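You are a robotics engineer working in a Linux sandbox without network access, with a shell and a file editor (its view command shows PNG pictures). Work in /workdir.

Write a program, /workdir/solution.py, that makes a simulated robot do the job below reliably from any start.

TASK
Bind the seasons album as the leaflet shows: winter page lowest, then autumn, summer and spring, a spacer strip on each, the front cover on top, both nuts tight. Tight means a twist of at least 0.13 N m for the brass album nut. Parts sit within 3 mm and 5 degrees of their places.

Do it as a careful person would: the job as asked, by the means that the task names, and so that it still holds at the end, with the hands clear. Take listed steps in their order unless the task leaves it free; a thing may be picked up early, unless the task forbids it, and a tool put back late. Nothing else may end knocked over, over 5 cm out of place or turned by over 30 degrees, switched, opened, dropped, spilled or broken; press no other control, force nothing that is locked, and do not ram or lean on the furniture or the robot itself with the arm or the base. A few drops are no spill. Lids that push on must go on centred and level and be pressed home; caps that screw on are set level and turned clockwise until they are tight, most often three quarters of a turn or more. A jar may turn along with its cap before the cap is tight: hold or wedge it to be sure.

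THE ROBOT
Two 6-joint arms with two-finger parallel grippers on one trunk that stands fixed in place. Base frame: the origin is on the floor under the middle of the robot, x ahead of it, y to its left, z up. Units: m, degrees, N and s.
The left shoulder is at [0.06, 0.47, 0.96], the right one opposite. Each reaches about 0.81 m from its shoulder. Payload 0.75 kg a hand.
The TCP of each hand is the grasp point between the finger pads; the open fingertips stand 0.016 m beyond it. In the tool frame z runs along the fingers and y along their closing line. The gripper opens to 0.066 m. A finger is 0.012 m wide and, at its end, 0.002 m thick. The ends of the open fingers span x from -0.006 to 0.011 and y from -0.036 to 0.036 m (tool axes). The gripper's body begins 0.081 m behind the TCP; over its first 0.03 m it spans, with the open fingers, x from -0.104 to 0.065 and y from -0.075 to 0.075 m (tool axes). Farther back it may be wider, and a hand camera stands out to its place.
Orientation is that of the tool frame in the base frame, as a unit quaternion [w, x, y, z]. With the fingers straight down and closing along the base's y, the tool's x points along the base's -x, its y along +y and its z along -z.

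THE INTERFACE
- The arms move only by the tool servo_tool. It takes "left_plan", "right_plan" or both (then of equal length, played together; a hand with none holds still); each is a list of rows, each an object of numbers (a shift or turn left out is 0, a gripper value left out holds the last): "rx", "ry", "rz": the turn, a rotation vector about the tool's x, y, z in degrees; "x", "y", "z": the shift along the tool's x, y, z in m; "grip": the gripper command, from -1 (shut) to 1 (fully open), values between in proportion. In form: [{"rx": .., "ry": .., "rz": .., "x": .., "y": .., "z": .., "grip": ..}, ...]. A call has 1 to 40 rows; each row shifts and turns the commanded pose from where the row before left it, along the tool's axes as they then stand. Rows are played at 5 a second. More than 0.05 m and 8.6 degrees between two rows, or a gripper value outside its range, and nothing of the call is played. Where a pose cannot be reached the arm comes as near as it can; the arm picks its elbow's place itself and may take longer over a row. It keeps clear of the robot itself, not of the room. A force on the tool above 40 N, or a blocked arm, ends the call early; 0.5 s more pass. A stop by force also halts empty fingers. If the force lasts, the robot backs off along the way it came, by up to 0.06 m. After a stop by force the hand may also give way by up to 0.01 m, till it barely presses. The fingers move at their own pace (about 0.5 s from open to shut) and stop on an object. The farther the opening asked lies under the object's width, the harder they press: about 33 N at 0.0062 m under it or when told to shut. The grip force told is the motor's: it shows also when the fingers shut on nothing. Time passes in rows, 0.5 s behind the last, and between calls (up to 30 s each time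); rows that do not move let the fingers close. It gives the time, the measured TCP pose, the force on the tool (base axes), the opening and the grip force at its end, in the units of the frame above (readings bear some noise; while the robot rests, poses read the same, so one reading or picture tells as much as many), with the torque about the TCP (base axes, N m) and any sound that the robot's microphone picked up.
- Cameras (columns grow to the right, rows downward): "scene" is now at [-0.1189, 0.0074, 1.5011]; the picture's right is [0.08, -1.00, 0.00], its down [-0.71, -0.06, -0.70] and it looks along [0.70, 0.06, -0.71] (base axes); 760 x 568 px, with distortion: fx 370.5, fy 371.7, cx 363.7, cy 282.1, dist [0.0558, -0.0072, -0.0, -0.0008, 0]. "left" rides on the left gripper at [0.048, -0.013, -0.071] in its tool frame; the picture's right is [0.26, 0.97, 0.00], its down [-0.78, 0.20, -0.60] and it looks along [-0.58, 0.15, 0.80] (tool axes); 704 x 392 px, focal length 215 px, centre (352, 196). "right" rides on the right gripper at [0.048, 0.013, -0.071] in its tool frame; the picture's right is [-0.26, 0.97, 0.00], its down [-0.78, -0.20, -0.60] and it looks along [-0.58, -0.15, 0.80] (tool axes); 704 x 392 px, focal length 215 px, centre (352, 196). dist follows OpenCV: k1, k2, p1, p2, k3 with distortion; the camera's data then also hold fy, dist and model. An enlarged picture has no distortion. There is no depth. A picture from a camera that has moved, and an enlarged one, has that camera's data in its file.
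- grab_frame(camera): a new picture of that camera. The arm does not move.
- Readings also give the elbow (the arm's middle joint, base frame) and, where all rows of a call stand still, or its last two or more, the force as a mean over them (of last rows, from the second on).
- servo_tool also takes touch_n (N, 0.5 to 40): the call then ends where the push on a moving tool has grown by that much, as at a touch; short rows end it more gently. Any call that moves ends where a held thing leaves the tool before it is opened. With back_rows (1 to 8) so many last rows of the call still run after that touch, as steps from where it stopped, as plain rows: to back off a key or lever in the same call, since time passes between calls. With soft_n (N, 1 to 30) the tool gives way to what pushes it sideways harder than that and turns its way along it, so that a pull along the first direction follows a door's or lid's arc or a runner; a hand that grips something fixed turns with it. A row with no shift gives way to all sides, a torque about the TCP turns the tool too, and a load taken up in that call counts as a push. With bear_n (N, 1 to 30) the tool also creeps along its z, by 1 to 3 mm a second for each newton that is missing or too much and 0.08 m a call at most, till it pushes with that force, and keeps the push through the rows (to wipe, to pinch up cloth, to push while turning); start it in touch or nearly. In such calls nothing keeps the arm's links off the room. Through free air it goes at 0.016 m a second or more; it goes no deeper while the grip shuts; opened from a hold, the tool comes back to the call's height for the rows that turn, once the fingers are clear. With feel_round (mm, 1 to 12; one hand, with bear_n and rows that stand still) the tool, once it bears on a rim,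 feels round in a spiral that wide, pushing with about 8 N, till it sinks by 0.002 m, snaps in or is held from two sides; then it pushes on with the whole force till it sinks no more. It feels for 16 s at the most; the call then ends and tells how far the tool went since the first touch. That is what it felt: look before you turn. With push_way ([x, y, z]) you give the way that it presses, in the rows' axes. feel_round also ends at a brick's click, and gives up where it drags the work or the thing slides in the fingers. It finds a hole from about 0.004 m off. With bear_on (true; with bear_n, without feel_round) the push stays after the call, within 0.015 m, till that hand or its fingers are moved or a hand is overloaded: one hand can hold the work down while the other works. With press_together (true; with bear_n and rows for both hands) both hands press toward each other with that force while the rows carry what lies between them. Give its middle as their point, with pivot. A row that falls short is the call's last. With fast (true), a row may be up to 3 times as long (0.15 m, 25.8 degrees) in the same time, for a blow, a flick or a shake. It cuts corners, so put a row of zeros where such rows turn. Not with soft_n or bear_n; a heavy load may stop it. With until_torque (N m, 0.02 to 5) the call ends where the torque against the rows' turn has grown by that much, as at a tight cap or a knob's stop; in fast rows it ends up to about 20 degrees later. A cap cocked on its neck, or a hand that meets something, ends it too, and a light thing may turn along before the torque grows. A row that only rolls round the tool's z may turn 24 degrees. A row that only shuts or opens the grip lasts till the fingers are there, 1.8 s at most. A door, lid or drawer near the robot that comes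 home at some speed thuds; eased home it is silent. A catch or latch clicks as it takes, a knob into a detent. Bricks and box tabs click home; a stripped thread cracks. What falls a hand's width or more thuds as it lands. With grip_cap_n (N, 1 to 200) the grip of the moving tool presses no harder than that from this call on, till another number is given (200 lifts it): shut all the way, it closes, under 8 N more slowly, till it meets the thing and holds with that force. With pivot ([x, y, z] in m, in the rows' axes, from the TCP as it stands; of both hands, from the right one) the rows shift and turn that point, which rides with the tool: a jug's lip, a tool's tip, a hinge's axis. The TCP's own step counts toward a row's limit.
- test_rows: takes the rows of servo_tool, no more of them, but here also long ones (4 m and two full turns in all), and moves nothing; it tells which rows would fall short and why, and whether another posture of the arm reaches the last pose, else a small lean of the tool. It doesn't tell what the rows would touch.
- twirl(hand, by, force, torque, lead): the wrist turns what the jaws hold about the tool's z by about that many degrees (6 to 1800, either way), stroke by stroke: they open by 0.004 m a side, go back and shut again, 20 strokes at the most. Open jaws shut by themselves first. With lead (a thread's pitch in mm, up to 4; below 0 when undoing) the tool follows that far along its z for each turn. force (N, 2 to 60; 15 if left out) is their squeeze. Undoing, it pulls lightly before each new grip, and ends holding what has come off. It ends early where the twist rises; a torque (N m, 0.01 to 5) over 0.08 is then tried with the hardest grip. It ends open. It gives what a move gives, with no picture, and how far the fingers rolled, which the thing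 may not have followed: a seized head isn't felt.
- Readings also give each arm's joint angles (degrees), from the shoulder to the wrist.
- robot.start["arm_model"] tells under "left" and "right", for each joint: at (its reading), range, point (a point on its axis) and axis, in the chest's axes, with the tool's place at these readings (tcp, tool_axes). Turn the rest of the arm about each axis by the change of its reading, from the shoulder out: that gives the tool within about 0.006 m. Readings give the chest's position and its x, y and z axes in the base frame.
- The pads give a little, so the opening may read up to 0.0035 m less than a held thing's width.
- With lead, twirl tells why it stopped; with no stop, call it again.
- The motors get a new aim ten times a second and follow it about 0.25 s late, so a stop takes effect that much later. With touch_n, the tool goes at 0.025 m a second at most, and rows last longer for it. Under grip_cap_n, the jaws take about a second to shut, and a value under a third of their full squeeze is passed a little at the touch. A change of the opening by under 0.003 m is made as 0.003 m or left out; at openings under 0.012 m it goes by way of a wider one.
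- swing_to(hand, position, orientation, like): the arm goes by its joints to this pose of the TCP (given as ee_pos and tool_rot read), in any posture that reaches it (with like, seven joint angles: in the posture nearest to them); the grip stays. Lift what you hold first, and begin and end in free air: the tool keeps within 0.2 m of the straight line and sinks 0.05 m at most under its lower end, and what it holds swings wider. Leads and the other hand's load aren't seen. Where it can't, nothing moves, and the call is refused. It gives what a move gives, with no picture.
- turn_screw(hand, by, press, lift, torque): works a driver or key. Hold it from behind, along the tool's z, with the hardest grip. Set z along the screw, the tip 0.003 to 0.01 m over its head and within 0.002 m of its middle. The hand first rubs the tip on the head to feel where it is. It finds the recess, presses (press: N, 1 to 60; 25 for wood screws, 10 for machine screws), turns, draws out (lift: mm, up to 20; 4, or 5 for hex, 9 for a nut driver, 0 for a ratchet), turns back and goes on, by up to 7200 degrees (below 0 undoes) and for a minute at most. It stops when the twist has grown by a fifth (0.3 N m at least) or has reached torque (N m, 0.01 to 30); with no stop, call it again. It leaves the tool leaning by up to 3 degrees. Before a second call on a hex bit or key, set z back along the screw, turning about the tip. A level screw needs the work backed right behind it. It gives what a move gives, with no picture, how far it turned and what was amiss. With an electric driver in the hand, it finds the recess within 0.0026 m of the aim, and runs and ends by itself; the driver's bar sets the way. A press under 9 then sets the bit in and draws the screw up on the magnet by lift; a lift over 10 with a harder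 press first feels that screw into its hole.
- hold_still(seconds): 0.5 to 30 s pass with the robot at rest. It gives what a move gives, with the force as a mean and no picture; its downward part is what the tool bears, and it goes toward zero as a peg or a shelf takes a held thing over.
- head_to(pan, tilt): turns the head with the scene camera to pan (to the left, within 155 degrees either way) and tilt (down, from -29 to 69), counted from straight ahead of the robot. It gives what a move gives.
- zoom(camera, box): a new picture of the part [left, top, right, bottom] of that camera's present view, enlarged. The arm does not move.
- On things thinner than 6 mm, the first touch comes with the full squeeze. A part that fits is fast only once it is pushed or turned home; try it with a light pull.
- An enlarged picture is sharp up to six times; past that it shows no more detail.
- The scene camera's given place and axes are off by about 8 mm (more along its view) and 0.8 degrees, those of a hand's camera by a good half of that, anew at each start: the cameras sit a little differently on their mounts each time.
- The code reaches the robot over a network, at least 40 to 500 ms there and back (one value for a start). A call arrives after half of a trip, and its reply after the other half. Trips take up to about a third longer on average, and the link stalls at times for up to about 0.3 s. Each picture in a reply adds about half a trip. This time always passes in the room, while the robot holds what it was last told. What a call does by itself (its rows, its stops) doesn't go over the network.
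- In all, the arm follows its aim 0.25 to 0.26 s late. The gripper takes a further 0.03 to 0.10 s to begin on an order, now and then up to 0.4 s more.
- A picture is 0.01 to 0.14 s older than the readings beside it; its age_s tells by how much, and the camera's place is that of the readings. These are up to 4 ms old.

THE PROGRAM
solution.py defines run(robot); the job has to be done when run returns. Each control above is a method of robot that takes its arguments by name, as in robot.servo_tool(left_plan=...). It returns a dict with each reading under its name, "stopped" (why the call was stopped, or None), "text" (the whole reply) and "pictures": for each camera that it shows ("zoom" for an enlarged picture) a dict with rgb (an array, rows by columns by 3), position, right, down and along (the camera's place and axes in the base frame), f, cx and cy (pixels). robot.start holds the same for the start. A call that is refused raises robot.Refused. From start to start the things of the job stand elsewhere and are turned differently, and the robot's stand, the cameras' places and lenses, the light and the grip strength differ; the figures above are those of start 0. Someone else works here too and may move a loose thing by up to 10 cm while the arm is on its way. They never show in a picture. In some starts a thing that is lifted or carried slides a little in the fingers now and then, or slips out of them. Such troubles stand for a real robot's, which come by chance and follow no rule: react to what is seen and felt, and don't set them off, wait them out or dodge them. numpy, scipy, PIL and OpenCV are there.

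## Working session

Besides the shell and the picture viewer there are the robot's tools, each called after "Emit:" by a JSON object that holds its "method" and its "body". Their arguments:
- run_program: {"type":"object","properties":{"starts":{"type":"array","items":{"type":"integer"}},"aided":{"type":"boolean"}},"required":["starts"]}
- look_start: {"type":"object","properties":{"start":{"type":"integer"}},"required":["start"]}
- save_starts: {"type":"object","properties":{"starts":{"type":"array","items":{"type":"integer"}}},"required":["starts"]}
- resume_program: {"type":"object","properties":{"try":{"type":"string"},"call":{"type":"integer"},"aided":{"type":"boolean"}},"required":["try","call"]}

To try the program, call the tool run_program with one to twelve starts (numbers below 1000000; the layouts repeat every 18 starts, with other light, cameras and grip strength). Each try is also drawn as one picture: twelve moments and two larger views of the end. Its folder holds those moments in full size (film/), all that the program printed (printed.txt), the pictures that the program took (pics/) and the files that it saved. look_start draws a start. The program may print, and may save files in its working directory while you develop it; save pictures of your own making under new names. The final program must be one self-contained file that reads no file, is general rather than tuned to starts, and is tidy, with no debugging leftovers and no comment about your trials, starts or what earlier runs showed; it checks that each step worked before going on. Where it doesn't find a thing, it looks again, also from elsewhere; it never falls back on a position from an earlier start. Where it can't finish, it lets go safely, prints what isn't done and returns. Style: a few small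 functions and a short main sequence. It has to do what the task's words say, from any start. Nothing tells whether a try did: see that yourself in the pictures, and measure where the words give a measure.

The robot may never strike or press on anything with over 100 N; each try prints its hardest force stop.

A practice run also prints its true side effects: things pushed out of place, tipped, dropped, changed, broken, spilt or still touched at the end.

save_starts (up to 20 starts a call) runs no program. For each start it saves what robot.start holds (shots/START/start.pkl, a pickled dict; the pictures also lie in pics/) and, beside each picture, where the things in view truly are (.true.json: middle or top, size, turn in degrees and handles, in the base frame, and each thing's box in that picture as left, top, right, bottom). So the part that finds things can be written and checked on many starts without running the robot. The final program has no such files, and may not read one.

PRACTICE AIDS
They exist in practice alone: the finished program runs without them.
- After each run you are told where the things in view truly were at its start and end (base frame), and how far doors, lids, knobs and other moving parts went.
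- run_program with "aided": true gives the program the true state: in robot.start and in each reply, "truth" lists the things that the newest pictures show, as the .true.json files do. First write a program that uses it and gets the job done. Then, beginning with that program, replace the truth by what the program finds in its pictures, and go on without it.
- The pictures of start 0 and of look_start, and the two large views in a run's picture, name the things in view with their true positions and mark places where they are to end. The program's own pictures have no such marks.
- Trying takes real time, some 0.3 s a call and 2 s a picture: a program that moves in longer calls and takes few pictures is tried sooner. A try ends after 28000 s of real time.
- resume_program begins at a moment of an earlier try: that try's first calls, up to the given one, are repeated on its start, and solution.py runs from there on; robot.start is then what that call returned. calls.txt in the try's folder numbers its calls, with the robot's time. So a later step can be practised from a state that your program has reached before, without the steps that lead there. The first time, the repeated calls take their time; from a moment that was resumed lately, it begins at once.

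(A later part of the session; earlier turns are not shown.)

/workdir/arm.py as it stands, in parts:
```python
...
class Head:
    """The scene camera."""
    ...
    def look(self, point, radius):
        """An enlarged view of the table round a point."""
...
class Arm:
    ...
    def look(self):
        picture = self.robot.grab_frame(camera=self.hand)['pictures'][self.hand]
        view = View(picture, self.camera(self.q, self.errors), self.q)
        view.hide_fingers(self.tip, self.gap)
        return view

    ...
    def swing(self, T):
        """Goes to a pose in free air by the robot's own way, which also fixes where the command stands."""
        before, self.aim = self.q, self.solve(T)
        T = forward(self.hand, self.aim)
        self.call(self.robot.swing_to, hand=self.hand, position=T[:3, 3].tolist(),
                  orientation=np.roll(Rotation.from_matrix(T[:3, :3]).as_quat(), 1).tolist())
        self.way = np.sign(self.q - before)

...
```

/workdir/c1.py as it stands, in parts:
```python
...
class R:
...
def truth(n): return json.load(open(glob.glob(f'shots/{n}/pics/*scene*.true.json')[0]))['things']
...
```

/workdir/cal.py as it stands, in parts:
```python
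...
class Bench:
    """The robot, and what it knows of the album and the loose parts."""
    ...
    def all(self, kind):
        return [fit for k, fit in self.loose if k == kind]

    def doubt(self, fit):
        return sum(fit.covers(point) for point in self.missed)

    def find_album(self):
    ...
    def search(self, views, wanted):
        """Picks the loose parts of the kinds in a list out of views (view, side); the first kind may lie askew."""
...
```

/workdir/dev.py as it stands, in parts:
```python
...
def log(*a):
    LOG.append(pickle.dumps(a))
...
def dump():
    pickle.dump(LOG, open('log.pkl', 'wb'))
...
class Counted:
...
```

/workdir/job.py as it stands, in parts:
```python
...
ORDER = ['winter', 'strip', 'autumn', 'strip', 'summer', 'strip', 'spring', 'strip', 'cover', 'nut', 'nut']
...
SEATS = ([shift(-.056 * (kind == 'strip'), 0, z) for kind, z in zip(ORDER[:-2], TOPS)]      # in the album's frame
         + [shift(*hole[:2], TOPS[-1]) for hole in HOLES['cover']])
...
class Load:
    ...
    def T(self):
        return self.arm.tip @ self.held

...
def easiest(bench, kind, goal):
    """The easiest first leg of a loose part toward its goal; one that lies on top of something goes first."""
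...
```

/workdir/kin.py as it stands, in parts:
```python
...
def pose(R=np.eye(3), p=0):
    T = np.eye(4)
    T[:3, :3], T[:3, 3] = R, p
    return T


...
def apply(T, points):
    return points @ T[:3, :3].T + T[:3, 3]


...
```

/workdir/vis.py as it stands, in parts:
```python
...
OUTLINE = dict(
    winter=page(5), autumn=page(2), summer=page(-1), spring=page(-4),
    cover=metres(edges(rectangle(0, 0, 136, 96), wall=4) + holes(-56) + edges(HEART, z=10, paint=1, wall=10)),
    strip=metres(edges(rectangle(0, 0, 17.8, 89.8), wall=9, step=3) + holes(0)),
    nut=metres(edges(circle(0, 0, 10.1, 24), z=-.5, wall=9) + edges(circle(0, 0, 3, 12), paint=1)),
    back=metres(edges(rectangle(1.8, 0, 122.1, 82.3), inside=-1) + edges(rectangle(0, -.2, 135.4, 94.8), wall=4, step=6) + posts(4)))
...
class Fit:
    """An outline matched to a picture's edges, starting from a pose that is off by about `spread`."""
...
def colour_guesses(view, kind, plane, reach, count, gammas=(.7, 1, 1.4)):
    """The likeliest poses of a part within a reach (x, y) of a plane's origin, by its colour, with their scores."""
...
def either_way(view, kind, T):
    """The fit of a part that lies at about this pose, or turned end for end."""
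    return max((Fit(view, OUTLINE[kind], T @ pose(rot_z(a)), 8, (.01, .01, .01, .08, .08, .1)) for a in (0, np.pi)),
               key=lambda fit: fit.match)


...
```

```bash
cd /workdir && cat cal.py plan.py
```

```text
from dev0 import *
from arm import *
# ---------------------------------------------------------------- the bench

RESTS = [(-.335, -.112), (-.335, 0), (-.17, -.112), (-.17, 0), (.17, -.112)]    # the board's pairs of bars, from the album
HOLES = dict(strip=np.array([[0, .03, 0], [0, -.03, 0]]), nut=np.zeros((1, 3)),
             **{kind: np.array([[-.056, .03, 0], [-.056, -.03, 0]]) for kind in FLATS})
KNOB = dict(strip=(0, 0), nut=(0, 0), cover=(.01, -.002), **{kind: (.031, .002) for kind in PAGES})
POST, TIP_LENGTH = .062, .012       # the posts' height over the back cover, and that of their thinner, threaded ends


def solid(kind, step=.01):
    """Points that fill a part."""
    x, y = abs(OUTLINE[kind][:, :2]).max(0)
    return block((-x, x), (-y, y), (-THICK[kind], 0), step)


def hole_offsets(kind, T, goal):
    return apply(T, HOLES[kind]) - apply(goal, HOLES[kind])


class Terrain:
    """A map of how high things stand, each widened by a margin."""
    CELL = .004

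    def __init__(self, album, parts, margin=.004):
        self.margin = margin
        x, y = np.mgrid[0:1:self.CELL, -1:1:self.CELL]
        behind = apply(inv(album), np.dstack([x, y, 0 * x]))[..., 1] - .065
        leaflet = (album[2, 3] + np.clip(behind / .55, .06, .28)) * (behind > 0)
        self.height = np.maximum(np.maximum(leaflet, .86 * (x < .2)), album[2, 3] - THICK['back']).astype('f4')
        self.add(album, (0, 0), (.078, .058), .004)
        for hole in HOLES['cover']:
            self.add(album, hole[:2], (.003, .003), POST)
        for x, y in RESTS:
            for side in (-.05, .05):
                self.add(album, (x + side, y), (.005, .043), REST - THICK['back'])
        for kind, T in parts:
            self.add(T, (0, 0), solid(kind).max(0)[:2], 0)
            if kind in FLATS:
                self.add(T, KNOB[kind], (.019, .019), .01)

    def cells(self, points):
        return np.clip(np.round((points[:, :2] + [0, 1]) / self.CELL).astype(int), 0, np.array(self.height.shape) - 1)

    def add(self, T, middle, half, top):
        half = np.maximum(np.add(half, self.margin), 0)
        points = apply(T, block(*zip(middle - half, middle + half), (top, top), .002))
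        np.maximum.at(self.height, tuple(self.cells(points).T), points[:, 2].astype('f4'))

    def clearance(self, points):
        return (points[:, 2] - self.height[tuple(self.cells(points).T)]).min()


def lying(T, height):
    """How far a part is from lying level with its top at a height."""
    return lenient(np.array([(T[2, 3] - height) / .0002, T[0, 2] / .002, T[1, 2] / .002]))


def fuse(fits, height=None):
    """The pose of a part that agrees best with these fits, and with its likely height."""
    def misses(d):
        T = fits[-1].T @ twist(d)
        return np.concatenate([fit.miss(fit.view.T, T) for fit in fits] + ([lying(T, height)] if height else []))
    return fits[-1].T @ twist(least_squares(misses, np.zeros(6), x_scale=.001).x)


def recoloured(kind, view, T, earlier, was):
    """Whether a part's face at a pose shows other colours than it did in an earlier view at the pose it had then."""
    face = (solid(kind) * [.7, .7, 0])[None]
    return np.nanmedian(norm(view.at(view.project(apply(T, face))) - earlier.at(earlier.project(apply(was, face))), axis=2)) > 7


class Bench:
    """The robot, and what it knows of the album and the loose parts."""

    def __init__(self, robot):
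        self.head, self.arms = Head(robot), [Arm(robot, hand) for hand in SIDE]
        self.album, self.loose, self.bound = None, [], []   # the back cover's pose, (kind, fit), (kind, seat)
        self.now, self.before = None, None      # the newest view of the album, and the one after the last step
        self.missed = []        # the places from which this step has failed to bring its part

    @property
    def stack(self):
        return [(kind, self.album @ seat) for kind, seat in self.bound]

    def terrain(self, without=None):
        return Terrain(self.album, self.stack + [(kind, fit.T) for kind, fit in self.loose if fit is not without])

    def all(self, kind):
        return [fit for k, fit in self.loose if k == kind]

    def doubt(self, fit):
        return sum(fit.covers(point) for point in self.missed)

    def find_album(self):
        for turn in (None, (0, 47), (15, 47), (-15, 47), (0, 35)):
            if turn:
                self.head.turn(*turn)
            near = np.array([.48, .05, .753])
            for fit in detect(self.head.look(near, .3), 'back', pose(p=near), (.3, .3)):
                self.now = self.before = self.head.look(fit.T[:3, 3] + [.01, 0, .02], .11)
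                fit = Fit(self.now, OUTLINE['back'], fit.T, 14)
                if fit.match > .4:
                    self.album = levelled(fit.T)
                    return fit
        raise Trouble('the back cover is not to be seen')

    def look_at_album(self):
        """Takes a new view of the album, and follows it if it has been pushed."""
        self.now = self.head.look(apply(self.album, np.array([0, 0, .03])), .1)
        kind, seat = [part for part in [('back', pose())] + self.bound if part[0] in FLATS + ('back',)][-1]
        was = self.album @ seat
        fit = max((Fit(self.now, OUTLINE[kind], shift(*nudge) @ was, 10, (.003, .003, .0002, .003, .003, .03))
                   for nudge in block((-.008, .008), (-.008, .008), (0, 0))), key=lambda fit: fit.match)
        say(self.arms[0], 'follow', kind, f'{fit.match:.2f}', hole_offsets('cover', fit.T, was)[:, :2].ravel() * 1e3, recoloured(kind, self.now, fit.T, self.before, was))
        if (norm(hole_offsets('cover', fit.T, was), axis=1).max() > .003 and fit.match > .45
                and not recoloured(kind, self.now, fit.T, self.before, was)):
            self.album = levelled(fit.T) @ inv(seat)

    def off_posts(self, kind, T):
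        """How far a part's holes are from the stretch of the posts that is still bare."""
        holes = apply(inv(self.album) @ T, HOLES[kind] - [0, 0, THICK[kind]])
        lowest = max([0] + [seat[2, 3] for k, seat in self.bound if k != 'nut'])
        holes[:, 2] -= np.clip(holes[:, 2], lowest, POST)
        return norm(holes[:, None] - HOLES['cover'], axis=2).min(1).max()

    def rest(self, kind, fit, support):
        """Moves a fit along the camera's line of sight till the part hangs on the posts, or else rests on something."""
        ray, points = unit((fit.T - fit.view.T)[:3, 3]), solid(kind, .003)
        poses = [shift(*ray * s) @ fit.T for s in np.arange(.06, -.12, -.001)]
        fit.T = min(poses, key=lambda T: self.off_posts(kind, T))
        if self.off_posts(kind, fit.T) > .003:
            T = next((T for T in poses if support.clearance(apply(T, points)) > 0), poses[-1])
            fit.T = shift(*ray * min(-support.clearance(apply(T, points)) / ray[2], .001)) @ T

    def choose(self, found, wanted):
        """Keeps the best of these finds (score, kind, fit) as the loose parts."""
        self.loose = []
        spines = [apply(fit.T, HOLES[kind].mean(0)) for _, kind, fit in found if kind in FLATS]    # these look like strips
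        for _, kind, fit in sorted(found, key=lambda f: (f[1] == wanted[0], .15 * self.doubt(f[2]) - f[0])):
            others = [(k, f.T) for k, f in self.loose if k in FLATS and kind == wanted[0]]
            self.rest(kind, fit, Terrain(self.album, self.stack + others, -.005))
            x, y = (inv(self.album) @ fit.T)[:2, 3]
            twin = any(map(fit.covers, [f.T[:3, 3] for f in self.all(kind)] + spines * (kind == 'strip')))
            of_album = abs(x) < .085 and y > -.065 and not recoloured(kind, self.now, fit.T, self.before, fit.T)
            if not twin and not of_album and y < .075 and len(self.all(kind)) < wanted.count(kind):
                self.loose.append((kind, fit))

    def search(self, views, wanted):
        """Picks the loose parts of the kinds in a list out of views (view, side); the first kind may lie askew."""
        found, kind, reach = [], wanted[0], (.25, .16)
        views = [(view, self.album @ shift(side, -.06, .005)) for view, side in views]
        for view, plane in views:
            for k in dict.fromkeys(wanted):
                for fit in detect(view, k, plane, reach, wanted.count(k) + 1):
                    fit.T = fuse([fit], fit.T[2, 3])
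                    found.append((fit.match * fit.seen, k, fit))
        self.choose(found, wanted)
        if kind != 'nut' and sum(fit.match > (.65 if self.missed else .55) for fit in self.all(kind)) < wanted.count(kind):
            for view, plane in views:
                guesses = colour_guesses(view, kind, plane, reach, wanted.count(kind) + 2)
                fits = [detect_askew(view, kind, T[:3, 3]) for score, T in guesses if score > .12]
                found += [(fit.match * fit.seen - .05, kind, fit) for fit in fits if fit.match > .4]
            self.choose(found, wanted)

    def survey(self, wanted):
        """Finds the loose parts with the scene camera, and with the hands' if the first kind doesn't show for sure."""
        views = [(self.head.look(apply(self.album, np.array([side, -.06, 0])), .3), side) for side in (-.23, .23)]
        self.search(views, wanted)
        log('survey', wanted, [(v.picture, v.T, side) for v, side in views], (self.now.picture, self.now.T), self.missed, [(k, f.T, f.match) for k, f in self.loose])
        if all(self.doubt(fit) > 1 for fit in self.all(wanted[0])):
            views += [(view, -.2 * SIDE[arm.hand]) for arm in self.arms for view in tour(arm, self.album)]
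            self.search(views, wanted)


# ---------------------------------------------------------------- calibration

def adjust(eyes, parts, sightings):
    """Fits the errors of the cameras and arms, and the parts' poses, to all sightings (eye, part, fit)."""
    cuts = np.cumsum([len(eye.errors) for eye in eyes])
    rises = [THICK[kind] + REST * (kind in FLATS) for kind, _ in parts]

    def unpack(x):
        *errors, moves = np.split(x[1:], cuts)
        return dict(zip(eyes, errors)), [T @ twist(d) for (_, T), d in zip(parts, moves.reshape(-1, 6))]

    def misses(x):
        errors, poses = unpack(x)
        cameras = {view: eye.camera(view.reading, errors[eye]) for eye, view in {(eye, fit.view) for eye, _, fit in sightings}}
        return np.concatenate([[(x[0] - .75) / .03]] + [errors[eye] / eye.SPREAD for eye in eyes]
                              + [lying(T, x[0] + rise) for T, rise in zip(poses, rises)]
                              + [fit.miss(cameras[fit.view], poses[k]) for _, k, fit in sightings])

    x = np.r_[parts[0][1][2, 3] - rises[0], np.concatenate([eye.errors for eye in eyes]), np.zeros(6 * len(parts))]
    errors, poses = unpack(least_squares(misses, x, x_scale='jac', max_nfev=25, ftol=1e-3).x)
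    for eye in eyes:
        eye.errors = errors[eye]
    return [(kind, T) for (kind, _), T in zip(parts, poses)]


def viewpoint(arm, point, turn, lean):
    """A pose within reach from which the hand's camera sees a point."""
    way = point - shoulder(arm.hand)
    for lean in np.radians(np.arange(lean, 56, 2)):
        R = pointing(np.arctan2(way[1], way[0]) + np.radians(turn) * SIDE[arm.hand], lean)
        T = pose(R, point - R @ (.22 * rot_y(-.3)[:, 2] + arm.mount[:3, 3]))
        T[2, 3] = max(T[2, 3], point[2] + .11)
        if norm(apply(T, np.array([0, 0, -.216])) - shoulder(arm.hand)) < .57:
            break
    return T


def tour(arm, album):
    """Views of the arm's side of the board from several postures."""
    views = []
    arm.open(OPEN)
    for side, turn, lean in (.27, -50, 0), (.27, 5, 15), (.17, 50, 10), (.02, 30, 25), (0, 0, 20), (0, -25, 30), (.12, -30, 15):
        with suppress(Trouble):
            arm.swing(viewpoint(arm, apply(album, np.array([-side * SIDE[arm.hand], -.05 * (side > .1), 0])), turn, lean))
            arm.call(arm.robot.hold_still, seconds=.5)
            views.append(arm.look())
    arm.swing(arm.rest)
    return views


def remount(arm, views):
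    """Finds how the camera sits on the hand by the fingers in its views, and gives these views anew."""
    blend = dict(views[0].picture, rgb=np.mean([view.picture['rgb'] for view in views], 0))
    arm.mount = shift(*-find_fingers(View(blend, arm.mount)).T[:3, 3]) @ arm.mount
    views = [View(view.picture, arm.camera(view.reading, arm.errors), view.reading) for view in views]
    for view in views:
        view.hide_fingers(view.T @ inv(arm.mount), OPEN)
    return views


def sight(view, kind, T, reach):
    """The fit of a part in a hand camera's view, if it shows well: searched for, or within a reach in pixels."""
    if norm((T - view.T)[:3, 3]) > .36:
        return []
    if reach:
        fits = [Fit(view, OUTLINE[kind], T, reach, (.003, .003, .003, .02, .02, .02))]
    else:
        shown = np.isfinite(view.at(silhouette(view, OUTLINE[kind], T)[1][None])).mean()
        fits = detect(view, kind, pose(p=T[:3, 3]), (.05, .05)) if kind in FLATS and shown > .6 else []
    return [fit for fit in fits if fit.seen > .4 and fit.match > .4]


def calibrate(bench, wanted):
    """Maps the board with the scene camera, and fits both arms' errors to that map."""
    for arm in bench.arms:
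        arm.swing(arm.rest)
    back = bench.find_album()
    bench.survey(wanted)
    found = [('back', back)] + [(kind, fit) for kind, fit in bench.loose if kind != 'nut']
    scene = [(bench.head, k, fit) for k, (_, fit) in enumerate(found)]
    parts = adjust([bench.head], [(kind, fit.T) for kind, fit in found], scene)
    views = [(arm, view) for arm in bench.arms for view in remount(arm, tour(arm, levelled(parts[0][1])))]
    for reach in (None, 6, 4):
        sightings = [(arm, k, fit) for arm, view in views for k, part in enumerate(parts) for fit in sight(view, *part, reach)]
        parts = adjust([bench.head] + bench.arms, parts, scene + sightings)
        for arm, view in views:
            view.T = arm.camera(view.reading, arm.errors)
    for arm in bench.arms:
        if len({fit.view for eye, _, fit in sightings if eye is arm}) < 4:
            raise Trouble(f'the {arm.hand} camera saw too little to calibrate its arm')
    bench.album = levelled(parts[0][1])
    bench.before.T = bench.head.camera(bench.before.reading, bench.head.errors)


from cal import *
# ---------------------------------------------------------------- planning

GAP = dict(strip=.042, nut=.042, cover=.062, **{kind: .058 for kind in PAGES})     # the opening before a grasp
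WIDTH = dict(strip=.018, nut=.022, cover=.036, **{kind: .033 for kind in PAGES})
TURNS = dict(strip=2, nut=24)       # how many ways round a part fits
LEANS = np.radians([-28, -14, 0, 10, 20, 28, 35, 41, 46, 50])


def grip_at(kind, azimuth, lean):
    """The pose of the fingertips in a part's frame that holds it as low as they can go."""
    floor = .001 - (0 if kind in FLATS else THICK[kind])
    tilt = .0055 * np.sin(lean) * np.array([np.cos(azimuth), np.sin(azimuth), np.sign(lean)])
    return pose(pointing(azimuth, lean), np.r_[KNOB[kind], floor] + tilt)


def grips(kind, cramped):
    """The ways to hold a part; where it is cramped, a strip may be taken off its middle, too."""
    azimuths = dict(strip=(90, 270), cover=(41, 90, 139, 221, 270, 319)).get(kind, range(0, 360, 15))
    places = block((0, 0), (-.036, .036), (0, .003), .018) if cramped and kind == 'strip' else [np.zeros(3)]
    return [shift(*place) @ grip_at(kind, azimuth, lean) for place in places for azimuth in np.radians(azimuths) for lean in LEANS]


def strain(hand, T, terrain, fingertips, longest=.588):
    """How awkward a pose of the fingertips is; infinite if it's out of reach or touches something."""
    reach = norm(apply(T, np.array([-TIP[0, 3], 0, -.216])) - shoulder(hand))
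    if not .25 < reach < longest:
        return np.inf
    q = np.degrees(inverse(hand, T @ inv(TIP)))
    if q[1] > 68.5 or abs(q[3]) > 115 or not 18 < q[4] < 118 or abs(q[5]) > 160:
        return np.inf
    room = terrain.clearance(apply(T, BODY))
    if room < .004 or terrain.clearance(apply(T, fingertips)) < -.003:
        return np.inf
    lean = np.arccos(np.clip(-T[2, 2], -1, 1))
    margins = np.array([(.58 - reach) / .015, (68 - q[1]) / 1.5, (q[4] - 25) / 8, (room - .01) / .008])
    return (lean / .7) ** 2 + (q[5] / 150) ** 2 + np.exp(-margins).sum()


def alike(kind, T):
    """All poses in which a part looks as in this one."""
    count = TURNS.get(kind, 1)
    return [T @ pose(rot_z(2 * np.pi * k / count)) for k in range(count)]


def spots(bench, kind, terrain):
    """Poses on the bare middle of the board where a part can be put down to take it anew."""
    found = []
    for x in (0, -.03, .03, -.06, .06):
        for y in (-.115, -.14):
            for turn in np.radians(np.arange(0, 360, 30)):
                T = bench.album @ pose(rot_z(turn), [x, y, THICK[kind] - THICK['back']])
                if terrain.clearance(apply(T, solid(kind) * [1.1, 1.1, 1])) > -.002:
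                    found.append(T)
    return found


def entry(bench, kind, goal):
    """How high over its goal a part meets the posts' ends."""
    return bench.album[2, 3] + POST + THICK[kind] - goal[2, 3]


def on_posts(bench, kind, T, goal):
    offsets = hole_offsets(kind, T, goal)
    return norm(offsets[:, :2], axis=1).max() < .006 and offsets[:, 2].max() < entry(bench, kind, goal) - .002


def plan(bench, kind, seen, goal, cramped):
    """The first leg of the easiest way to bring a part to its goal: its cost, arm, grip, opening, end, and if it is the last."""
    hands = [(arm, grip) for arm in bench.arms for grip in grips(kind, cramped)]
    gap = WIDTH[kind] + .009 if cramped else GAP[kind]
    start, terrain, fingertips = seen.T, bench.terrain(seen), finger_points(gap)

    def costs(T):
        return np.array([strain(arm.hand, T @ grip, terrain, fingertips) for arm, grip in hands])

    # A page pivots about the fingers' closing line, the more easily the farther that line passes from its holes.
    pivoting = np.array([3 * grip[1, 1] ** 2 if kind in FLATS else 500 * max(0, abs(grip[1, 3]) - .006) for _, grip in hands])
    threaded = [T for T in alike(kind, goal) if on_posts(bench, kind, start, T)]
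    first = costs(start) + 2 * bench.doubt(seen) * np.random.default_rng(len(bench.missed)).random(len(hands))
    places = threaded or alike(kind, goal)
    table, onward = np.array([2 * costs(T) + pivoting for T in places]), np.zeros(len(places))
    relays = spots(bench, kind, terrain) if (first + table).min() > 9 and not threaded else []
    if relays:
        more = np.array([costs(T) for T in relays])
        table, onward = np.vstack([table, more]), np.r_[onward, np.full(len(relays), np.inf)]
        for _ in range(3):
            onward[len(places):] = 4 + (more + (table + onward[:, None]).min(0)).min(1)
    total = first + table + onward[:, None]
    k, g = np.unravel_index(total.argmin(), total.shape)
    return total[k, g], *hands[g], gap, (places + relays)[k], k < len(places)


def plan_stroke(bench, seat, terrain):
    """The arm, and the poses 5 degrees apart, for the longest easy clockwise stroke round a nut."""
    choices = []
    for arm in bench.arms:
        for lean in abs(LEANS):
            poses = [shift(*seat[:3, 3]) @ shift(z=.0035) @ grip_at('nut', azimuth, lean)
                     for azimuth in np.radians(np.arange(180, -180, -5))]
            costs = np.array([strain(arm.hand, T, terrain, finger_points(GAP['nut'])) for T in poses])
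            choices += [(costs[k:k + n].mean() + .3 * costs[k:k + n].max() + 50 / n, arm, poses[k:k + n])
                        for n in range(7, 36, 2) for k in range(len(poses) - n)]
    cost, arm, poses = min(choices, key=lambda choice: choice[0])
    if not np.isfinite(cost):
        raise Trouble('no hand can turn the nut')
    return arm, poses
```

```bash
cd /workdir && cat job.py
```

```text
from plan import *
# ---------------------------------------------------------------- the steps

ORDER = ['winter', 'strip', 'autumn', 'strip', 'summer', 'strip', 'spring', 'strip', 'cover', 'nut', 'nut']
TOPS = np.cumsum([THICK[kind] for kind in ORDER[:-1]])
SEATS = ([shift(-.056 * (kind == 'strip'), 0, z) for kind, z in zip(ORDER[:-2], TOPS)]      # in the album's frame
         + [shift(*hole[:2], TOPS[-1]) for hole in HOLES['cover']])
THREAD_TURNS, PITCH = 6, .001       # a nut slides on till it has so many turns to go
NUT_GRIP = 26       # N; the fingers slip round a tight nut before its thread comes to harm
SNUG, FIRM = .1, .2     # N m; the twist that tells of a nut's seat, and the one that it is then driven to


def sighted(arm, kind, T):
    """The fit of a part that the hand's camera finds close to a pose."""
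    view, knob = arm.look(), shift(*KNOB[kind])

    def fit_from(start, nudge):
        return Fit(view, OUTLINE[kind], start @ knob @ twist(nudge) @ inv(knob), 10, (.003, .003, .002, .04, .04, .05))
    fit = fit_from(T, np.zeros(6))
    for again in range(2):
        if fit.match < .5:
            others = [fit_from(fit.T if again else T, n * nudge)
                      for nudge in np.diag([.006] * 3 + [.12] * 3) for n in (-2, -1, 1, 2)]
            fit = max([fit] + [other for other in others if other.match > fit.match + .08], key=lambda fit: fit.match)
    log('sight', kind, view.picture, view.T, arm.tip, arm.gap, T, fit.T, fit.match)
    say(arm, 'sight', kind, f'{fit.match:.2f} {fit.seen:.2f}', untwist(inv(T) @ fit.T) * MD)
    if fit.match < .35:
        raise Trouble(f'the {kind} is not where it should be')
    return fit


def shut_on(arm, kind, **options):
    arm.open(0, **options)
    say(arm, 'gap', arm.gap, arm.reply[arm.hand + '_gripper_force'])
    if abs(arm.gap - WIDTH[kind]) > .008:
        raise Trouble(f'the fingers missed the {kind}')


def grasp(bench, arm, kind, seen, grip, gap):
    """Looks at a part from close by and shuts the fingers on it; gives its pose."""
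    arm.open(gap)
    arm.travel(seen.T @ shift(z=.05) @ grip, bench.terrain())
    fits = [seen, sighted(arm, kind, seen.T)]
    T = fuse(fits)
    if abs((T - seen.T)[2, 3]) < .003 and (kind == 'nut' or min(T[2, 2], seen.T[2, 2]) > .9995):
        T = fuse(fits, seen.T[2, 3])
    say(arm, 'located', untwist(inv(seen.T) @ T) * MD, T[2, 3] * 1e3)
    arm.slide(T @ shift(z=.014) @ grip)
    arm.settle(T @ shift(z=.014) @ grip, .002, tries=2)
    arm.slide(T @ grip)
    arm.settle(T @ grip, .0013, .6)
    shut_on(arm, kind)
    return T


class Load:
    """A part in the fingers."""

    def __init__(self, bench, arm, kind, T, terrain):
        self.bench, self.arm, self.kind, self.terrain = bench, arm, kind, terrain
        self.held = inv(arm.tip) @ T

    @property
    def T(self):
        return self.arm.tip @ self.held

    def hand(self, place, height=0):
        """The pose of the fingertips that holds the part at a height over a place."""
        return shift(z=height) @ place @ inv(self.held)

    def strain(self, place):
        return strain(self.arm.hand, self.hand(place, .004), self.terrain, finger_points(self.arm.gap), .597)

    def measure(self):
        """Sees how the part sits in the fingers by now."""
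        fit = sighted(self.arm, self.kind, self.T)
        ray = unit((fit.T - fit.view.T)[:3, 3]) * (self.kind == 'nut')      # a nut is too small to tell its distance
        self.held = inv(self.arm.tip) @ shift(*ray * (ray @ (self.T - fit.T)[:3, 3])) @ fit.T

    def carry(self, place, height):
        self.arm.travel(self.hand(place, height), self.terrain, apply(self.held, solid(self.kind)), .012)

    def put_down(self, place):
        self.carry(place, .014)
        with suppress(Trouble):
            self.measure()
        self.arm.slide(self.hand(place, -.0015), .04)
        say(self.arm, 'put', untwist(inv(place) @ self.T) * MD)

    def lower(self, place, height, shake):
        """Shakes the part down toward a height over its place; gives the height at which its higher hole ends."""
        self.arm.wiggle(self.hand(place, height), shake)
        self.measure()
        say(self.arm, 'stage', f'{height * 1e3:.0f}', hole_offsets(self.kind, self.T, place).ravel() * 1e3)
        return hole_offsets(self.kind, self.T, place)[:, 2].max()

    def spiral(self, place, count):
        """Places ever farther round one. They lie toward the shoulder, because pressing drives the hand outward."""
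        inward = unit((shoulder(self.arm.hand) - place[:3, 3]) * [1, 1, 0])
        return [shift(*.0006 * inward + .001 * np.sqrt(k) * rot_z(2.4 * (k - 1)) @ inward) @ place for k in range(count)]

    def find_posts(self, goal):
        """Tries places round the goal till the posts' ends enter the holes; gives the place where the part then is."""
        top = entry(self.bench, self.kind, goal)
        self.carry(goal, top + .014)
        self.measure()
        for place in self.spiral(goal, 9):
            if not np.isfinite(self.strain(shift(z=top) @ place)):
                break
            self.arm.slide(self.hand(place, top + .006))
            self.arm.settle(self.hand(place, top + .005), .001, tries=3)
            if self.lower(place, top - .005, 1) < top - .002:
                return shift(*hole_offsets(self.kind, self.T, goal).mean(0)[:2] / 2) @ goal
        raise Trouble(f'the {self.kind} did not go over the posts')

    def thread(self, goal):
        """Lowers the part along the posts in short stages, levelling it anew after each and easing it where it catches."""
        places = self.spiral(goal if on_posts(self.bench, self.kind, self.T, goal) else self.find_posts(goal), 7)
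        height, catches = hole_offsets(self.kind, self.T, goal)[:, 2].max(), 0
        enough = min(.003, entry(self.bench, self.kind, goal) - TIP_LENGTH - .001)
        for _ in range(0 if self.kind == 'nut' else 25):
            if height < enough or catches == len(places):
                break
            if catches:
                self.arm.settle(self.hand(places[catches], height + .002), .0008, tries=2)
            start, target = height, max(height - (.008 if self.kind in FLATS or catches else .012), -.003)
            height = self.lower(places[catches], target, .8 if catches else .55)
            catches = catches + 1 if start - height < (start - target) / 4 else 0


def withdraw(bench, arm):
    """Lets go, and takes the hand out of the scene camera's way."""
    for _ in range(3):
        with suppress(Trouble):
            arm.open(min(OPEN, max(arm.gap, .018) + .012))
            arm.slide(shift(z=.025) @ arm.tip)
            arm.travel(arm.rest, bench.terrain(), margin=.03)
            return arm.swing(arm.rest)


def easiest(bench, kind, goal):
    """The easiest first leg of a loose part toward its goal; one that lies on top of something goes first."""
    choices = []
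    for fit in bench.all(kind):
        on_top = fit.T[2, 3] > bench.album[2, 3] - THICK['back'] + THICK[kind] + .002
        for cramped in (False, True):
            cost, *leg = plan(bench, kind, fit, goal, cramped)
            if np.isfinite(cost):
                choices.append((cost + 50 * max(0, .7 - fit.match) + 15 * bench.doubt(fit) + 5 * cramped - 25 * on_top, fit, *leg))
                break
    if not choices:
        bench.missed += [fit.T[:3, 3] for fit in bench.all(kind)]
        raise Trouble(f'no hand can bring the {kind} to the posts' if bench.all(kind) else f'no {kind} is to be seen')
    return min(choices, key=lambda choice: choice[0])[1:]


def transfer(bench, kind, goal):
    """Moves a loose part one leg toward its goal; if that fails, it is put down again."""
    seen, arm, grip, gap, place, last = easiest(bench, kind, goal)
    say(arm, 'plan', kind, f'{gap:.3f} {seen.match:.2f}', last, seen.T[:3, 3] * 1e3, f'tilt {np.degrees(np.arccos(min(1, seen.T[2, 2]))):.0f} yaw {heading(seen.T) * 57.3:.0f} {heading(place) * 57.3:.0f} lean {np.degrees(np.arctan2(-grip[2, 0], -grip[2, 2])):.0f} az {np.degrees(np.arctan2(-grip[0, 1], grip[1, 1])):.0f}')
    load = None
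    try:
        load = Load(bench, arm, kind, grasp(bench, arm, kind, seen, grip, gap), bench.terrain(seen))
        (load.thread if last else load.put_down)(place)
    except Trouble:
        bench.missed.append(seen.T[:3, 3])
        if load and not on_posts(bench, kind, load.T, place):
            with suppress(Trouble):
                shut_on(arm, kind)
                load.put_down(min(spots(bench, kind, load.terrain) or [seen.T], key=load.strain))
        raise
    finally:
        withdraw(bench, arm)


def seated(bench, kind, seat):
    """Whether a part has come to lie at its seat since the last step."""
    bench.look_at_album()
    goal = bench.album @ seat
    fit = Fit(bench.now, OUTLINE[kind], goal, 10, (.003, .003, .0002, .003, .003, .03))
    say(bench.arms[0], 'seated', kind, f'{fit.match:.2f}', recoloured(kind, bench.now, goal, bench.before, goal), untwist(inv(goal) @ fit.T) * MD)
    return (fit.match > .3 and norm(hole_offsets(kind, fit.T, goal), axis=1).max() < .003
            and recoloured(kind, bench.now, goal, bench.before, goal))


def put_on(bench, wanted, seat):
    """Brings the first of the wanted parts to its seat, trying anew as things go wrong."""
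    kind, bench.missed = wanted[0], []
    for _ in range(12):
        bench.survey(wanted)
        try:
            transfer(bench, kind, bench.album @ seat)
        except Trouble as trouble:
            print(f'Once more, as {trouble}.')
            say(bench.arms[0], 'TROUBLE', trouble)
        if seated(bench, kind, seat):
            return
    raise Trouble(f'the {kind} could not be put on')


class Spanner:
    """A hand that turns a nut stroke by stroke, and counts the turns."""

    def __init__(self, bench, seat):
        self.bench, self.seat, self.turns = bench, seat, 0
        self.arm, self.poses = None, []

    def approach(self):
        self.arm, self.poses = plan_stroke(self.bench, self.bench.album @ self.seat, self.bench.terrain())
        say(self.arm, 'plan stroke', 5 * len(self.poses) - 5, f'lean {np.degrees(np.arccos(-self.poses[0][2, 2])):.0f}')
        self.arm.open(GAP['nut'])
        self.arm.travel(shift(z=.03) @ self.poses[0], self.bench.terrain())
        self.arm.settle(shift(z=.02) @ self.poses[0], .0015, tries=3)
        self.arm.slide(self.poses[0])

    def stroke(self, degrees, limit):
        """Turns the nut by so much at most and goes back open; tells whether the twist reached the limit."""
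        arm, start = self.arm, self.arm.tip
        shut_on(arm, 'nut', grip_cap_n=NUT_GRIP)
        try:
            arm.play(arm.leg(self.poses[:int(degrees / 5) + 1]), learn=0, until_torque=limit)
        except Trouble as trouble:
            if 'torque' not in str(trouble):
                raise
        reached, turned = bool(arm.reply['stopped']), -np.degrees(heading(arm.tip @ inv(start)))
        self.turns += turned / 360
        n = min(len(self.poses), max(2, round(turned / 5) + 1))
        say(arm, 'stroke', f'{degrees:.0f} {limit} turned {turned:.0f} {self.turns:.2f}', (arm.tip - self.poses[n - 1])[:3, 3] * 1e3, truth(arm)[-1:], 'stopped' if reached else '')
        arm.open(GAP['nut'] - .006)
        arm.play(arm.leg(self.poses[:n][::-1]))
        say(arm, 'back', (arm.tip - self.poses[0])[:3, 3] * 1e3)
        return reached

    def drive(self):
        """Runs the nut down and drives it home, in short strokes at the last lest the fingers roll off it."""
        for _ in range(100):
            if self.stroke(max(30, 360 * (THREAD_TURNS - .2 - self.turns)), SNUG):
                self.stroke(30, FIRM)
                self.stroke(30, FIRM)
                if self.turns > THREAD_TURNS + .25:
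                    return True
            if self.turns > THREAD_TURNS + 1.5:
                break
        return False


def tighten(bench, seat):
    spanner = Spanner(bench, seat)
    for _ in range(4):
        tight = False
        try:
            spanner.approach()
            tight = spanner.drive()
        except Trouble as trouble:
            print(f'Once more, as {trouble}.')
            say(bench.arms[0], 'TROUBLE', trouble)
        if spanner.arm:
            withdraw(bench, spanner.arm)
        if seated(bench, 'nut', seat) and tight:
            return
        spanner.turns = min(spanner.turns, THREAD_TURNS + .5)
    raise Trouble('the nut could not be made tight')


def run(robot):
    robot = Counted(robot)
    bench = Bench(robot)
    try:
        calibrate(bench, ORDER)
        log('state', state(bench))
        for k, (kind, seat) in enumerate(zip(ORDER, SEATS)):
            save(bench, k)
            put_on(bench, ORDER[k:], shift(z=THREAD_TURNS * PITCH * (kind == 'nut')) @ seat)
            if kind == 'nut':
                tighten(bench, seat)
            bench.bound.append((kind, seat))
            bench.before = bench.now
        save(bench, 11)
        print('The album is bound.')
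    except Trouble as trouble:
        print(f"Not finished, as {trouble}. Still to do: {', '.join(ORDER[len(bench.bound):])}.")
    finally:
        dump()
```

```bash
cd /workdir && cat c5.py c1.py; ls shots | head -100 | tr '\n' ' '; ls runs | tail -30
```

```text
from c1 import *
from job import *
import time
for n in map(int,sys.argv[1:]):
    r=R(n);b=Bench(r);t0=time.time();b.find_album();t1=time.time()
    views=[(b.head.look(apply(b.album, np.array([side, -.06, 0])), .3), side) for side in (-.23, .23)]
    b.search(views,ORDER);t2=time.time()
    print(n,f'{t1-t0:.1f} {t2-t1:.1f}s',[(k,round(f.match,2)) for k,f in b.loose])
    b.missed=[b.all('strip')[0].T[:3,3]];b.search(views,ORDER[1:]);t3=time.time()
    print(n,f'{t3-t2:.1f}s',[(k,round(f.match,2),b.doubt(f)) for k,f in b.loose if k=='strip'])
    x=easiest(b,'strip',b.album@SEATS[1]);print(x[1].hand,x[3],x[5],f'{time.time()-t3:.1f}s')
import os;os.environ['OMP_NUM_THREADS']='1'
import pickle,json,glob,sys
from cal import *
np.set_printoptions(precision=0,suppress=True,linewidth=200)
K={'winter page':'winter','autumn page':'autumn','summer page':'summer','spring page':'spring','album front cover':'cover','spacer strip':'strip','brass album nut':'nut'}
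class R:
    def __init__(s,n): s.start=pickle.load(open(f'shots/{n}/start.pkl','rb'))
    def zoom(s,camera,box):
        p=s.start['pictures']['scene'];k=760/(box[2]-box[0])
        f=p['f']*k;cx=(p['cx']-box[0])*k;cy=(p['cy']-box[1])*k
        M=np.array([[p['f'],0,p['cx']-.5],[0,p['fy'],p['cy']-.5],[0,0,1]]);N=np.array([[f,0,cx-.5],[0,f,cy-.5],[0,0,1]])
        m=cv2.initUndistortRectifyMap(M,np.array(p['dist']),None,N,(760,568),cv2.CV_32FC1)
        q={a:p[a] for a in ('position','right','down','along')};q.update(f=f,cx=cx,cy=cy,rgb=cv2.remap(p['rgb'],*m,cv2.INTER_CUBIC))
        return dict(pictures=dict(zoom=q))
def truth(n): return json.load(open(glob.glob(f'shots/{n}/pics/*scene*.true.json')[0]))['things']
if __name__=='__main__':
  rows=[]
  for n in [*range(18),*range(100,160)]:
    r=R(n);h=Head(r);tr=truth(n)
    c=[t for t in tr if t['name']=='album board']
    if not c: print(n,'no board');continue
    c=c[0]['centre']
    v=h.look(np.array([c[0],c[1]-.23,.753]),.3)
    white=np.percentile(v.rgb.reshape(-1,3),95,0)*255
    # board colour: median over the board's right half
    g=block((c[0]-.09,c[0]+.09),(c[1]-.38,c[1]-.05),(.749,.749),.004)[None]
    px=cv2.remap(v.balanced,v.project(g).astype('f4'),None,cv2.INTER_LINEAR)[0]
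    board=np.median(px,0)
    cols=[]
    for t in tr:
        if t['name']=='spacer strip':
            T=pose(rot_z(np.radians(t['yaw'])),[*t['centre'][:2],.758]);face=(solid('strip')*[.4,.4,0])[None]
            best=min((np.median(cv2.remap(v.balanced,v.project(apply(shift(0,dy,0)@T,face)).astype('f4'),None,cv2.INTER_LINEAR)[0],0) for dy in np.arange(-.02,.021,.002)),key=lambda c:-c[1])
            cols.append(best)
    s=np.median(cols,0);p=r.start['pictures']['scene']
    rows.append([n,*white,*board,*s,p['f']])
  rows=np.array(rows);np.save('c1.npy',rows)
  print(rows[np.argsort(rows[:,7])][[*range(8),*range(-12,0)]]);print(np.percentile(rows,[0,5,50,95,100],0))
0 1 10 100 101 102 103 104 105 106 107 108 109 11 110 111 112 113 114 115 116 117 118 119 12 120 121 122 123 124 125 126 127 128 129 13 130 131 132 133 134 135 136 137 138 139 14 140 141 142 143 144 145 146 147 148 149 15 150 151 152 153 154 155 156 157 158 159 16 17 2 3 4 5 6 7 8 9 025_start12
025_start13
025_start3
025_start4
025_start5
025_start6
026_start0
026_start1
026_start11
026_start14
026_start15
026_start16
026_start17
026_start2
026_start5
026_start7
026_start8
026_start9
030_start101
030_start107
030_start111
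030_start113
030_start114
030_start122
030_start125
030_start138
030_start143
030_start149
030_start153
030_start159
```

```bash
cd /workdir && cat > c5.py <<'E'
from c1 import *
from job import *
import time
for n in map(int,sys.argv[1:]):
    r=R(n);b=Bench(r);t0=time.time()
    try: b.find_album()
    except Exception as e:
        print(n,'no album',e);continue
    t1=time.time()
    views=[(b.head.look(apply(b.album, np.array([side, -.06, 0])), .3), side) for side in (-.23, .23)]
    b.search(views,ORDER);t2=time.time()
    print(n,f'{t1-t0:.1f} {t2-t1:.1f}s',[(k,round(f.match,2)) for k,f in b.loose])
    if not b.all('strip'): continue
    b.missed=[b.all('strip')[0].T[:3,3]];b.search(views,ORDER[1:]);t3=time.time()
    print(n,f'{t3-t2:.1f}s',[(k,round(f.match,2),b.doubt(f)) for k,f in b.loose if k=='strip'])
    x=easiest(b,'strip',b.album@SEATS[1]);print(x[1].hand,x[3],x[5],f'{time.time()-t3:.1f}s')
E
timeout 500 python3 c5.py 0 1 2 3 101 102 103 104 2>&1 | tail -30; cat probe.py
```

```text
0 no album 'R' object has no attribute 'head_to'
1 no album 'R' object has no attribute 'head_to'
2 no album 'R' object has no attribute 'head_to'
3 no album 'R' object has no attribute 'head_to'
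101 no album 'R' object has no attribute 'head_to'
102 no album 'R' object has no attribute 'head_to'
103 no album 'R' object has no attribute 'head_to'
104 no album 'R' object has no attribute 'head_to'
def run(robot):
    robot = Counted(robot)
    bench = Bench(robot)
    try:
        calibrate(bench, ORDER)
        save(bench, 0)
        print(len(bench.loose), 'loose')
    except Trouble as trouble:
        print(trouble)
```

```bash
cd /workdir && cat > c6.py <<'E'
from c1 import *
np.set_printoptions(precision=3,suppress=True,linewidth=200)
for n in map(int,sys.argv[1:]):
    r=R(n);h=Head(r);near=np.array([.48,.05,.753]);v=h.look(near,.3)
    tr=[(t['name'],t['centre']) for t in truth(n) if 'back' in t['name'] or 'post' in t['name'] or 'board' in t['name']]
    print(n,tr)
    for s,T in colour_guesses(v,'back',pose(p=near),(.3,.3),4):
        f=either_way(v,'back',T)
        v2=h.look(f.T[:3,3]+[.01,0,.02],.11);f2=Fit(v2,OUTLINE['back'],f.T,14)
        print('  ',f'{s:.2f} {f.match:.2f} {s*f.match**2:.3f} {f2.match:.2f}',T[:3,3])
    if n==0: cv2.imwrite('v/a.png',v.picture['rgb'][...,::-1])
E
python3 c6.py 0 1 2 3 101 102; diff old/vis_026.py vis.py | head -120
```

```text
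0 [('album board', [0.546, 0.05, 0.748]), ('album back cover', [0.606, 0.05, 0.782])]
   0.40 0.19 0.015 0.08 [0.49  0.142 0.753]
   0.25 0.20 0.010 0.10 [0.49  0.162 0.753]
   0.24 0.11 0.003 0.06 [0.51  0.166 0.753]
   0.23 0.11 0.003 0.06 [0.494 0.11  0.753]
1 [('album board', [0.446, 0.0, 0.748]), ('album back cover', [0.506, 0.0, 0.782])]
   0.42 0.18 0.013 0.09 [0.384 0.162 0.753]
   0.27 0.13 0.004 0.08 [0.384 0.14  0.753]
   0.25 0.12 0.003 0.06 [0.384 0.194 0.753]
   0.22 0.10 0.002 0.05 [0.384 0.116 0.753]
2 [('album board', [0.396, 0.0, 0.748]), ('album back cover', [0.456, 0.0, 0.782])]
   0.43 0.23 0.023 0.10 [0.348 0.17  0.753]
   0.37 0.55 0.111 0.23 [ 0.456 -0.002  0.753]
   0.24 0.13 0.004 0.07 [0.348 0.202 0.753]
   0.23 0.18 0.007 0.08 [0.348 0.146 0.753]
3 [('album board', [0.446, -0.05, 0.748]), ('album back cover', [0.506, -0.05, 0.782])]
   0.39 0.23 0.020 0.09 [0.39  0.118 0.753]
   0.23 0.16 0.006 0.09 [0.39  0.096 0.753]
   0.23 0.11 0.003 0.05 [0.632 0.348 0.753]
   0.23 0.15 0.005 0.06 [0.39  0.138 0.753]
101 [('album board', [0.496, -0.05, 0.748]), ('album back cover', [0.556, -0.05, 0.782])]
   0.26 0.23 0.013 0.08 [0.428 0.126 0.753]
   0.24 0.41 0.039 0.18 [ 0.536 -0.044  0.753]
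   0.16 0.13 0.003 0.07 [0.428 0.158 0.753]
   0.16 0.20 0.006 0.08 [0.428 0.104 0.753]
102 [('album board', [0.446, 0.05, 0.748]), ('album back cover', [0.506, 0.05, 0.782])]
   0.30 0.36 0.040 0.19 [0.504 0.072 0.753]
   0.23 0.22 0.012 0.07 [0.394 0.244 0.753]
   0.19 0.20 0.008 0.14 [0.504 0.052 0.753]
   0.19 0.16 0.005 0.09 [0.504 0.092 0.753]
66,67c66,67
< COLOUR = dict(winter=(52, 6, -42), autumn=(68, 16, 48), summer=(85, -11, 58), spring=(61, -35, 27),   # Lab
<               cover=(27, 30, 11), strip=(50, 9, 28), nut=(30, 9, 28), back=(27, 30, 11))
---
> COLOUR = dict(winter=(66, 1, -31), autumn=(67, 14, 42), summer=(85, -9, 42), spring=(65, -35, 27),    # Lab
>               cover=(29, 30, 10), strip=(54, 8, 29), nut=(24, 8, 28), back=(25, 25, 9))
88a89,93
>     def balanced(self, points, gamma):
>         """The colours at these points without the picture's cast, with its middle tones shifted by a gamma."""
>         rgb = cv2.remap(self.rgb, self.project(points).astype('f4'), None, cv2.INTER_LINEAR)
>         return cv2.cvtColor(np.clip((rgb / self.white) ** gamma * .86, 0, 1), cv2.COLOR_RGB2Lab)
> 
90,93c95,96
<     def balanced(self):
<         """The picture's colours without its cast."""
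<         white = np.percentile(self.rgb.reshape(-1, 3), 95, 0).astype('f4')
<         return cv2.cvtColor(np.clip(self.rgb / white * .86, 0, 1), cv2.COLOR_RGB2Lab)
---
>     def white(self):
>         return np.percentile(self.rgb.reshape(-1, 3), 95, 0).astype('f4')
175a179,183
>     def covers(self, point):
>         """Whether the part's middle is in line with a point, as the camera sees it."""
>         eye = self.view.T[:3, 3]
>         return norm(np.cross(point - eye, unit(self.T[:3, 3] - eye))) < .015
> 
193,198c201,202
< def colour_guesses(view, kind, plane, reach, count):
<     """The likeliest poses of a part round a plane's origin, by its colour, with their scores."""
<     cell = .002
<     steps = np.arange(-reach - .08, reach + .08, cell)
<     grid = np.dstack([*np.meshgrid(steps, steps, indexing='ij'), np.zeros((len(steps),) * 2)])
<     off = cv2.remap(view.balanced, view.project(apply(plane, grid)).astype('f4'), None, cv2.INTER_LINEAR) - COLOUR[kind]
---
> def likeness(lab, kind):
>     """How much these colours look like a part's, from 0 to 1."""
200,203c204,215
<     off = off @ np.array([[1 / 14, 0, 0], [0, *hue / (.3 * chroma)], [0, -hue[1] / 8, hue[0] / 8]]).T
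<     alike = cv2.blur(np.exp(-.5 * (off ** 2).sum(2)).astype('f4'), (2, 2))
<     rim = OUTLINE[kind] if kind == 'back' else OUTLINE[kind][OUTLINE[kind][:, 10] > 0]
<     rim = rim[rim[:, 9] == 0]
---
>     off = (lab - COLOUR[kind]) @ np.array([[1 / 14, 0, 0], [0, *hue / (.3 * chroma)], [0, -hue[1] / 8, hue[0] / 8]]).T
>     return cv2.blur(np.exp(-.5 * (off ** 2).sum(2)).astype('f4'), (2, 2))
> 
> 
> def colour_guesses(view, kind, plane, reach, count, gammas=(.7, 1, 1.4)):
>     """The likeliest poses of a part within a reach (x, y) of a plane's origin, by its colour, with their scores."""
>     cell = .002
>     x, y = np.meshgrid(*[np.arange(-r - .08, r + .08, cell) for r in reach], indexing='ij')
>     grid = np.dstack([x, y, 0 * x])
>     maps = np.dstack([likeness(view.balanced(apply(plane, grid), gamma), kind) for gamma in gammas])
>     rim = OUTLINE[kind]
>     rim = rim[(rim[:, 9] == 0) & ((rim[:, 10] > 0) | (kind in ('back', 'strip')))]
210,211c222,223
<         scores.append(cv2.filter2D(alike, -1, kernel, borderType=cv2.BORDER_CONSTANT))
<     best, turn = np.max(scores, 0) * (abs(grid).max(2) < reach), turns[np.argmax(scores, 0)]
---
>         scores.append(np.atleast_3d(cv2.filter2D(maps, -1, kernel, borderType=cv2.BORDER_CONSTANT)).max(2))
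>     best, turn = np.max(scores, 0) * (abs(grid[..., :2]) < reach).all(2), turns[np.argmax(scores, 0)]
224,225c236,237
< def detect(view, kind, near, reach, count=1):
<     """Fits of the parts of a kind that lie level round a point, the best first."""
---
> def detect(view, kind, plane, reach, count=1):
>     """Fits of the parts of a kind that lie level within a reach of a plane's origin, the best first."""
227,228c239,240
<     for score, T in colour_guesses(view, kind, pose(p=near), reach, count + 2):
<         if score > .2 and all(norm((T - f.T)[:2, 3]) > .02 for _, f in found):
---
>     for score, T in colour_guesses(view, kind, plane, reach, count + 3):
>         if score > .15 and all(norm((T - f.T)[:2, 3]) > .02 for _, f in found):
230,231c242,243
<             if score * fit.match > (.12 if kind == 'back' else .21):
<                 found.append((score * fit.match, fit))
---
>             if score * fit.match ** 2 > .1:
>                 found.append((score * fit.match ** 2, fit))
239,240c251,252
<     guesses = sorted((guess for plane in planes for guess in colour_guesses(view, kind, plane, .03, 1)), key=lambda g: -g[0])
<     fit = max((either_way(view, kind, T) for _, T in guesses[:20]), key=lambda fit: fit.match)
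---
>     guesses = [guess for plane in planes for guess in colour_guesses(view, kind, plane, (.03, .03), 1, [1])]
>     fit = max((either_way(view, kind, T) for _, T in sorted(guesses, key=lambda g: -g[0])[:20]), key=lambda fit: fit.match)
241a254,255
> 
> 
```

```bash
cd /workdir && cat > probe2.py <<'E'
def run(robot):
    robot = Counted(robot)
    bench = Bench(robot)
    try:
        for arm in bench.arms:
            arm.swing(arm.rest)
        near = np.array([.48, .05, .753])
        v = bench.head.look(near, .3)
        log('first', v.picture, v.T)
        for s, T in colour_guesses(v, 'back', pose(p=near), (.3, .3), 4):
            f = either_way(v, 'back', T)
            print(f'{s:.2f} {f.match:.2f} {s * f.match ** 2:.3f}', T[:2, 3] * 1e3, end=' | ')
        f = bench.find_album()
        views = [(bench.head.look(apply(bench.album, np.array([side, -.06, 0])), .3), side) for side in (-.23, .23)]
        bench.search(views, ORDER)
        log('survey', ORDER, [(v.picture, v.T, side) for v, side in views], (bench.now.picture, bench.now.T), bench.album, [(k, f.T, f.match) for k, f in bench.loose])
        print(f'\nback {f.match:.2f}', len(bench.loose), 'loose', ' '.join(f'{k[:3]}{f.match:.2f}' for k, f in bench.loose))
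    except Trouble as trouble:
        print(trouble)
    dump()
E
./mk.sh kin.py dev.py vis.py arm.py cal.py plan.py job.py probe2.py
```

```text
1286 solution.py
```

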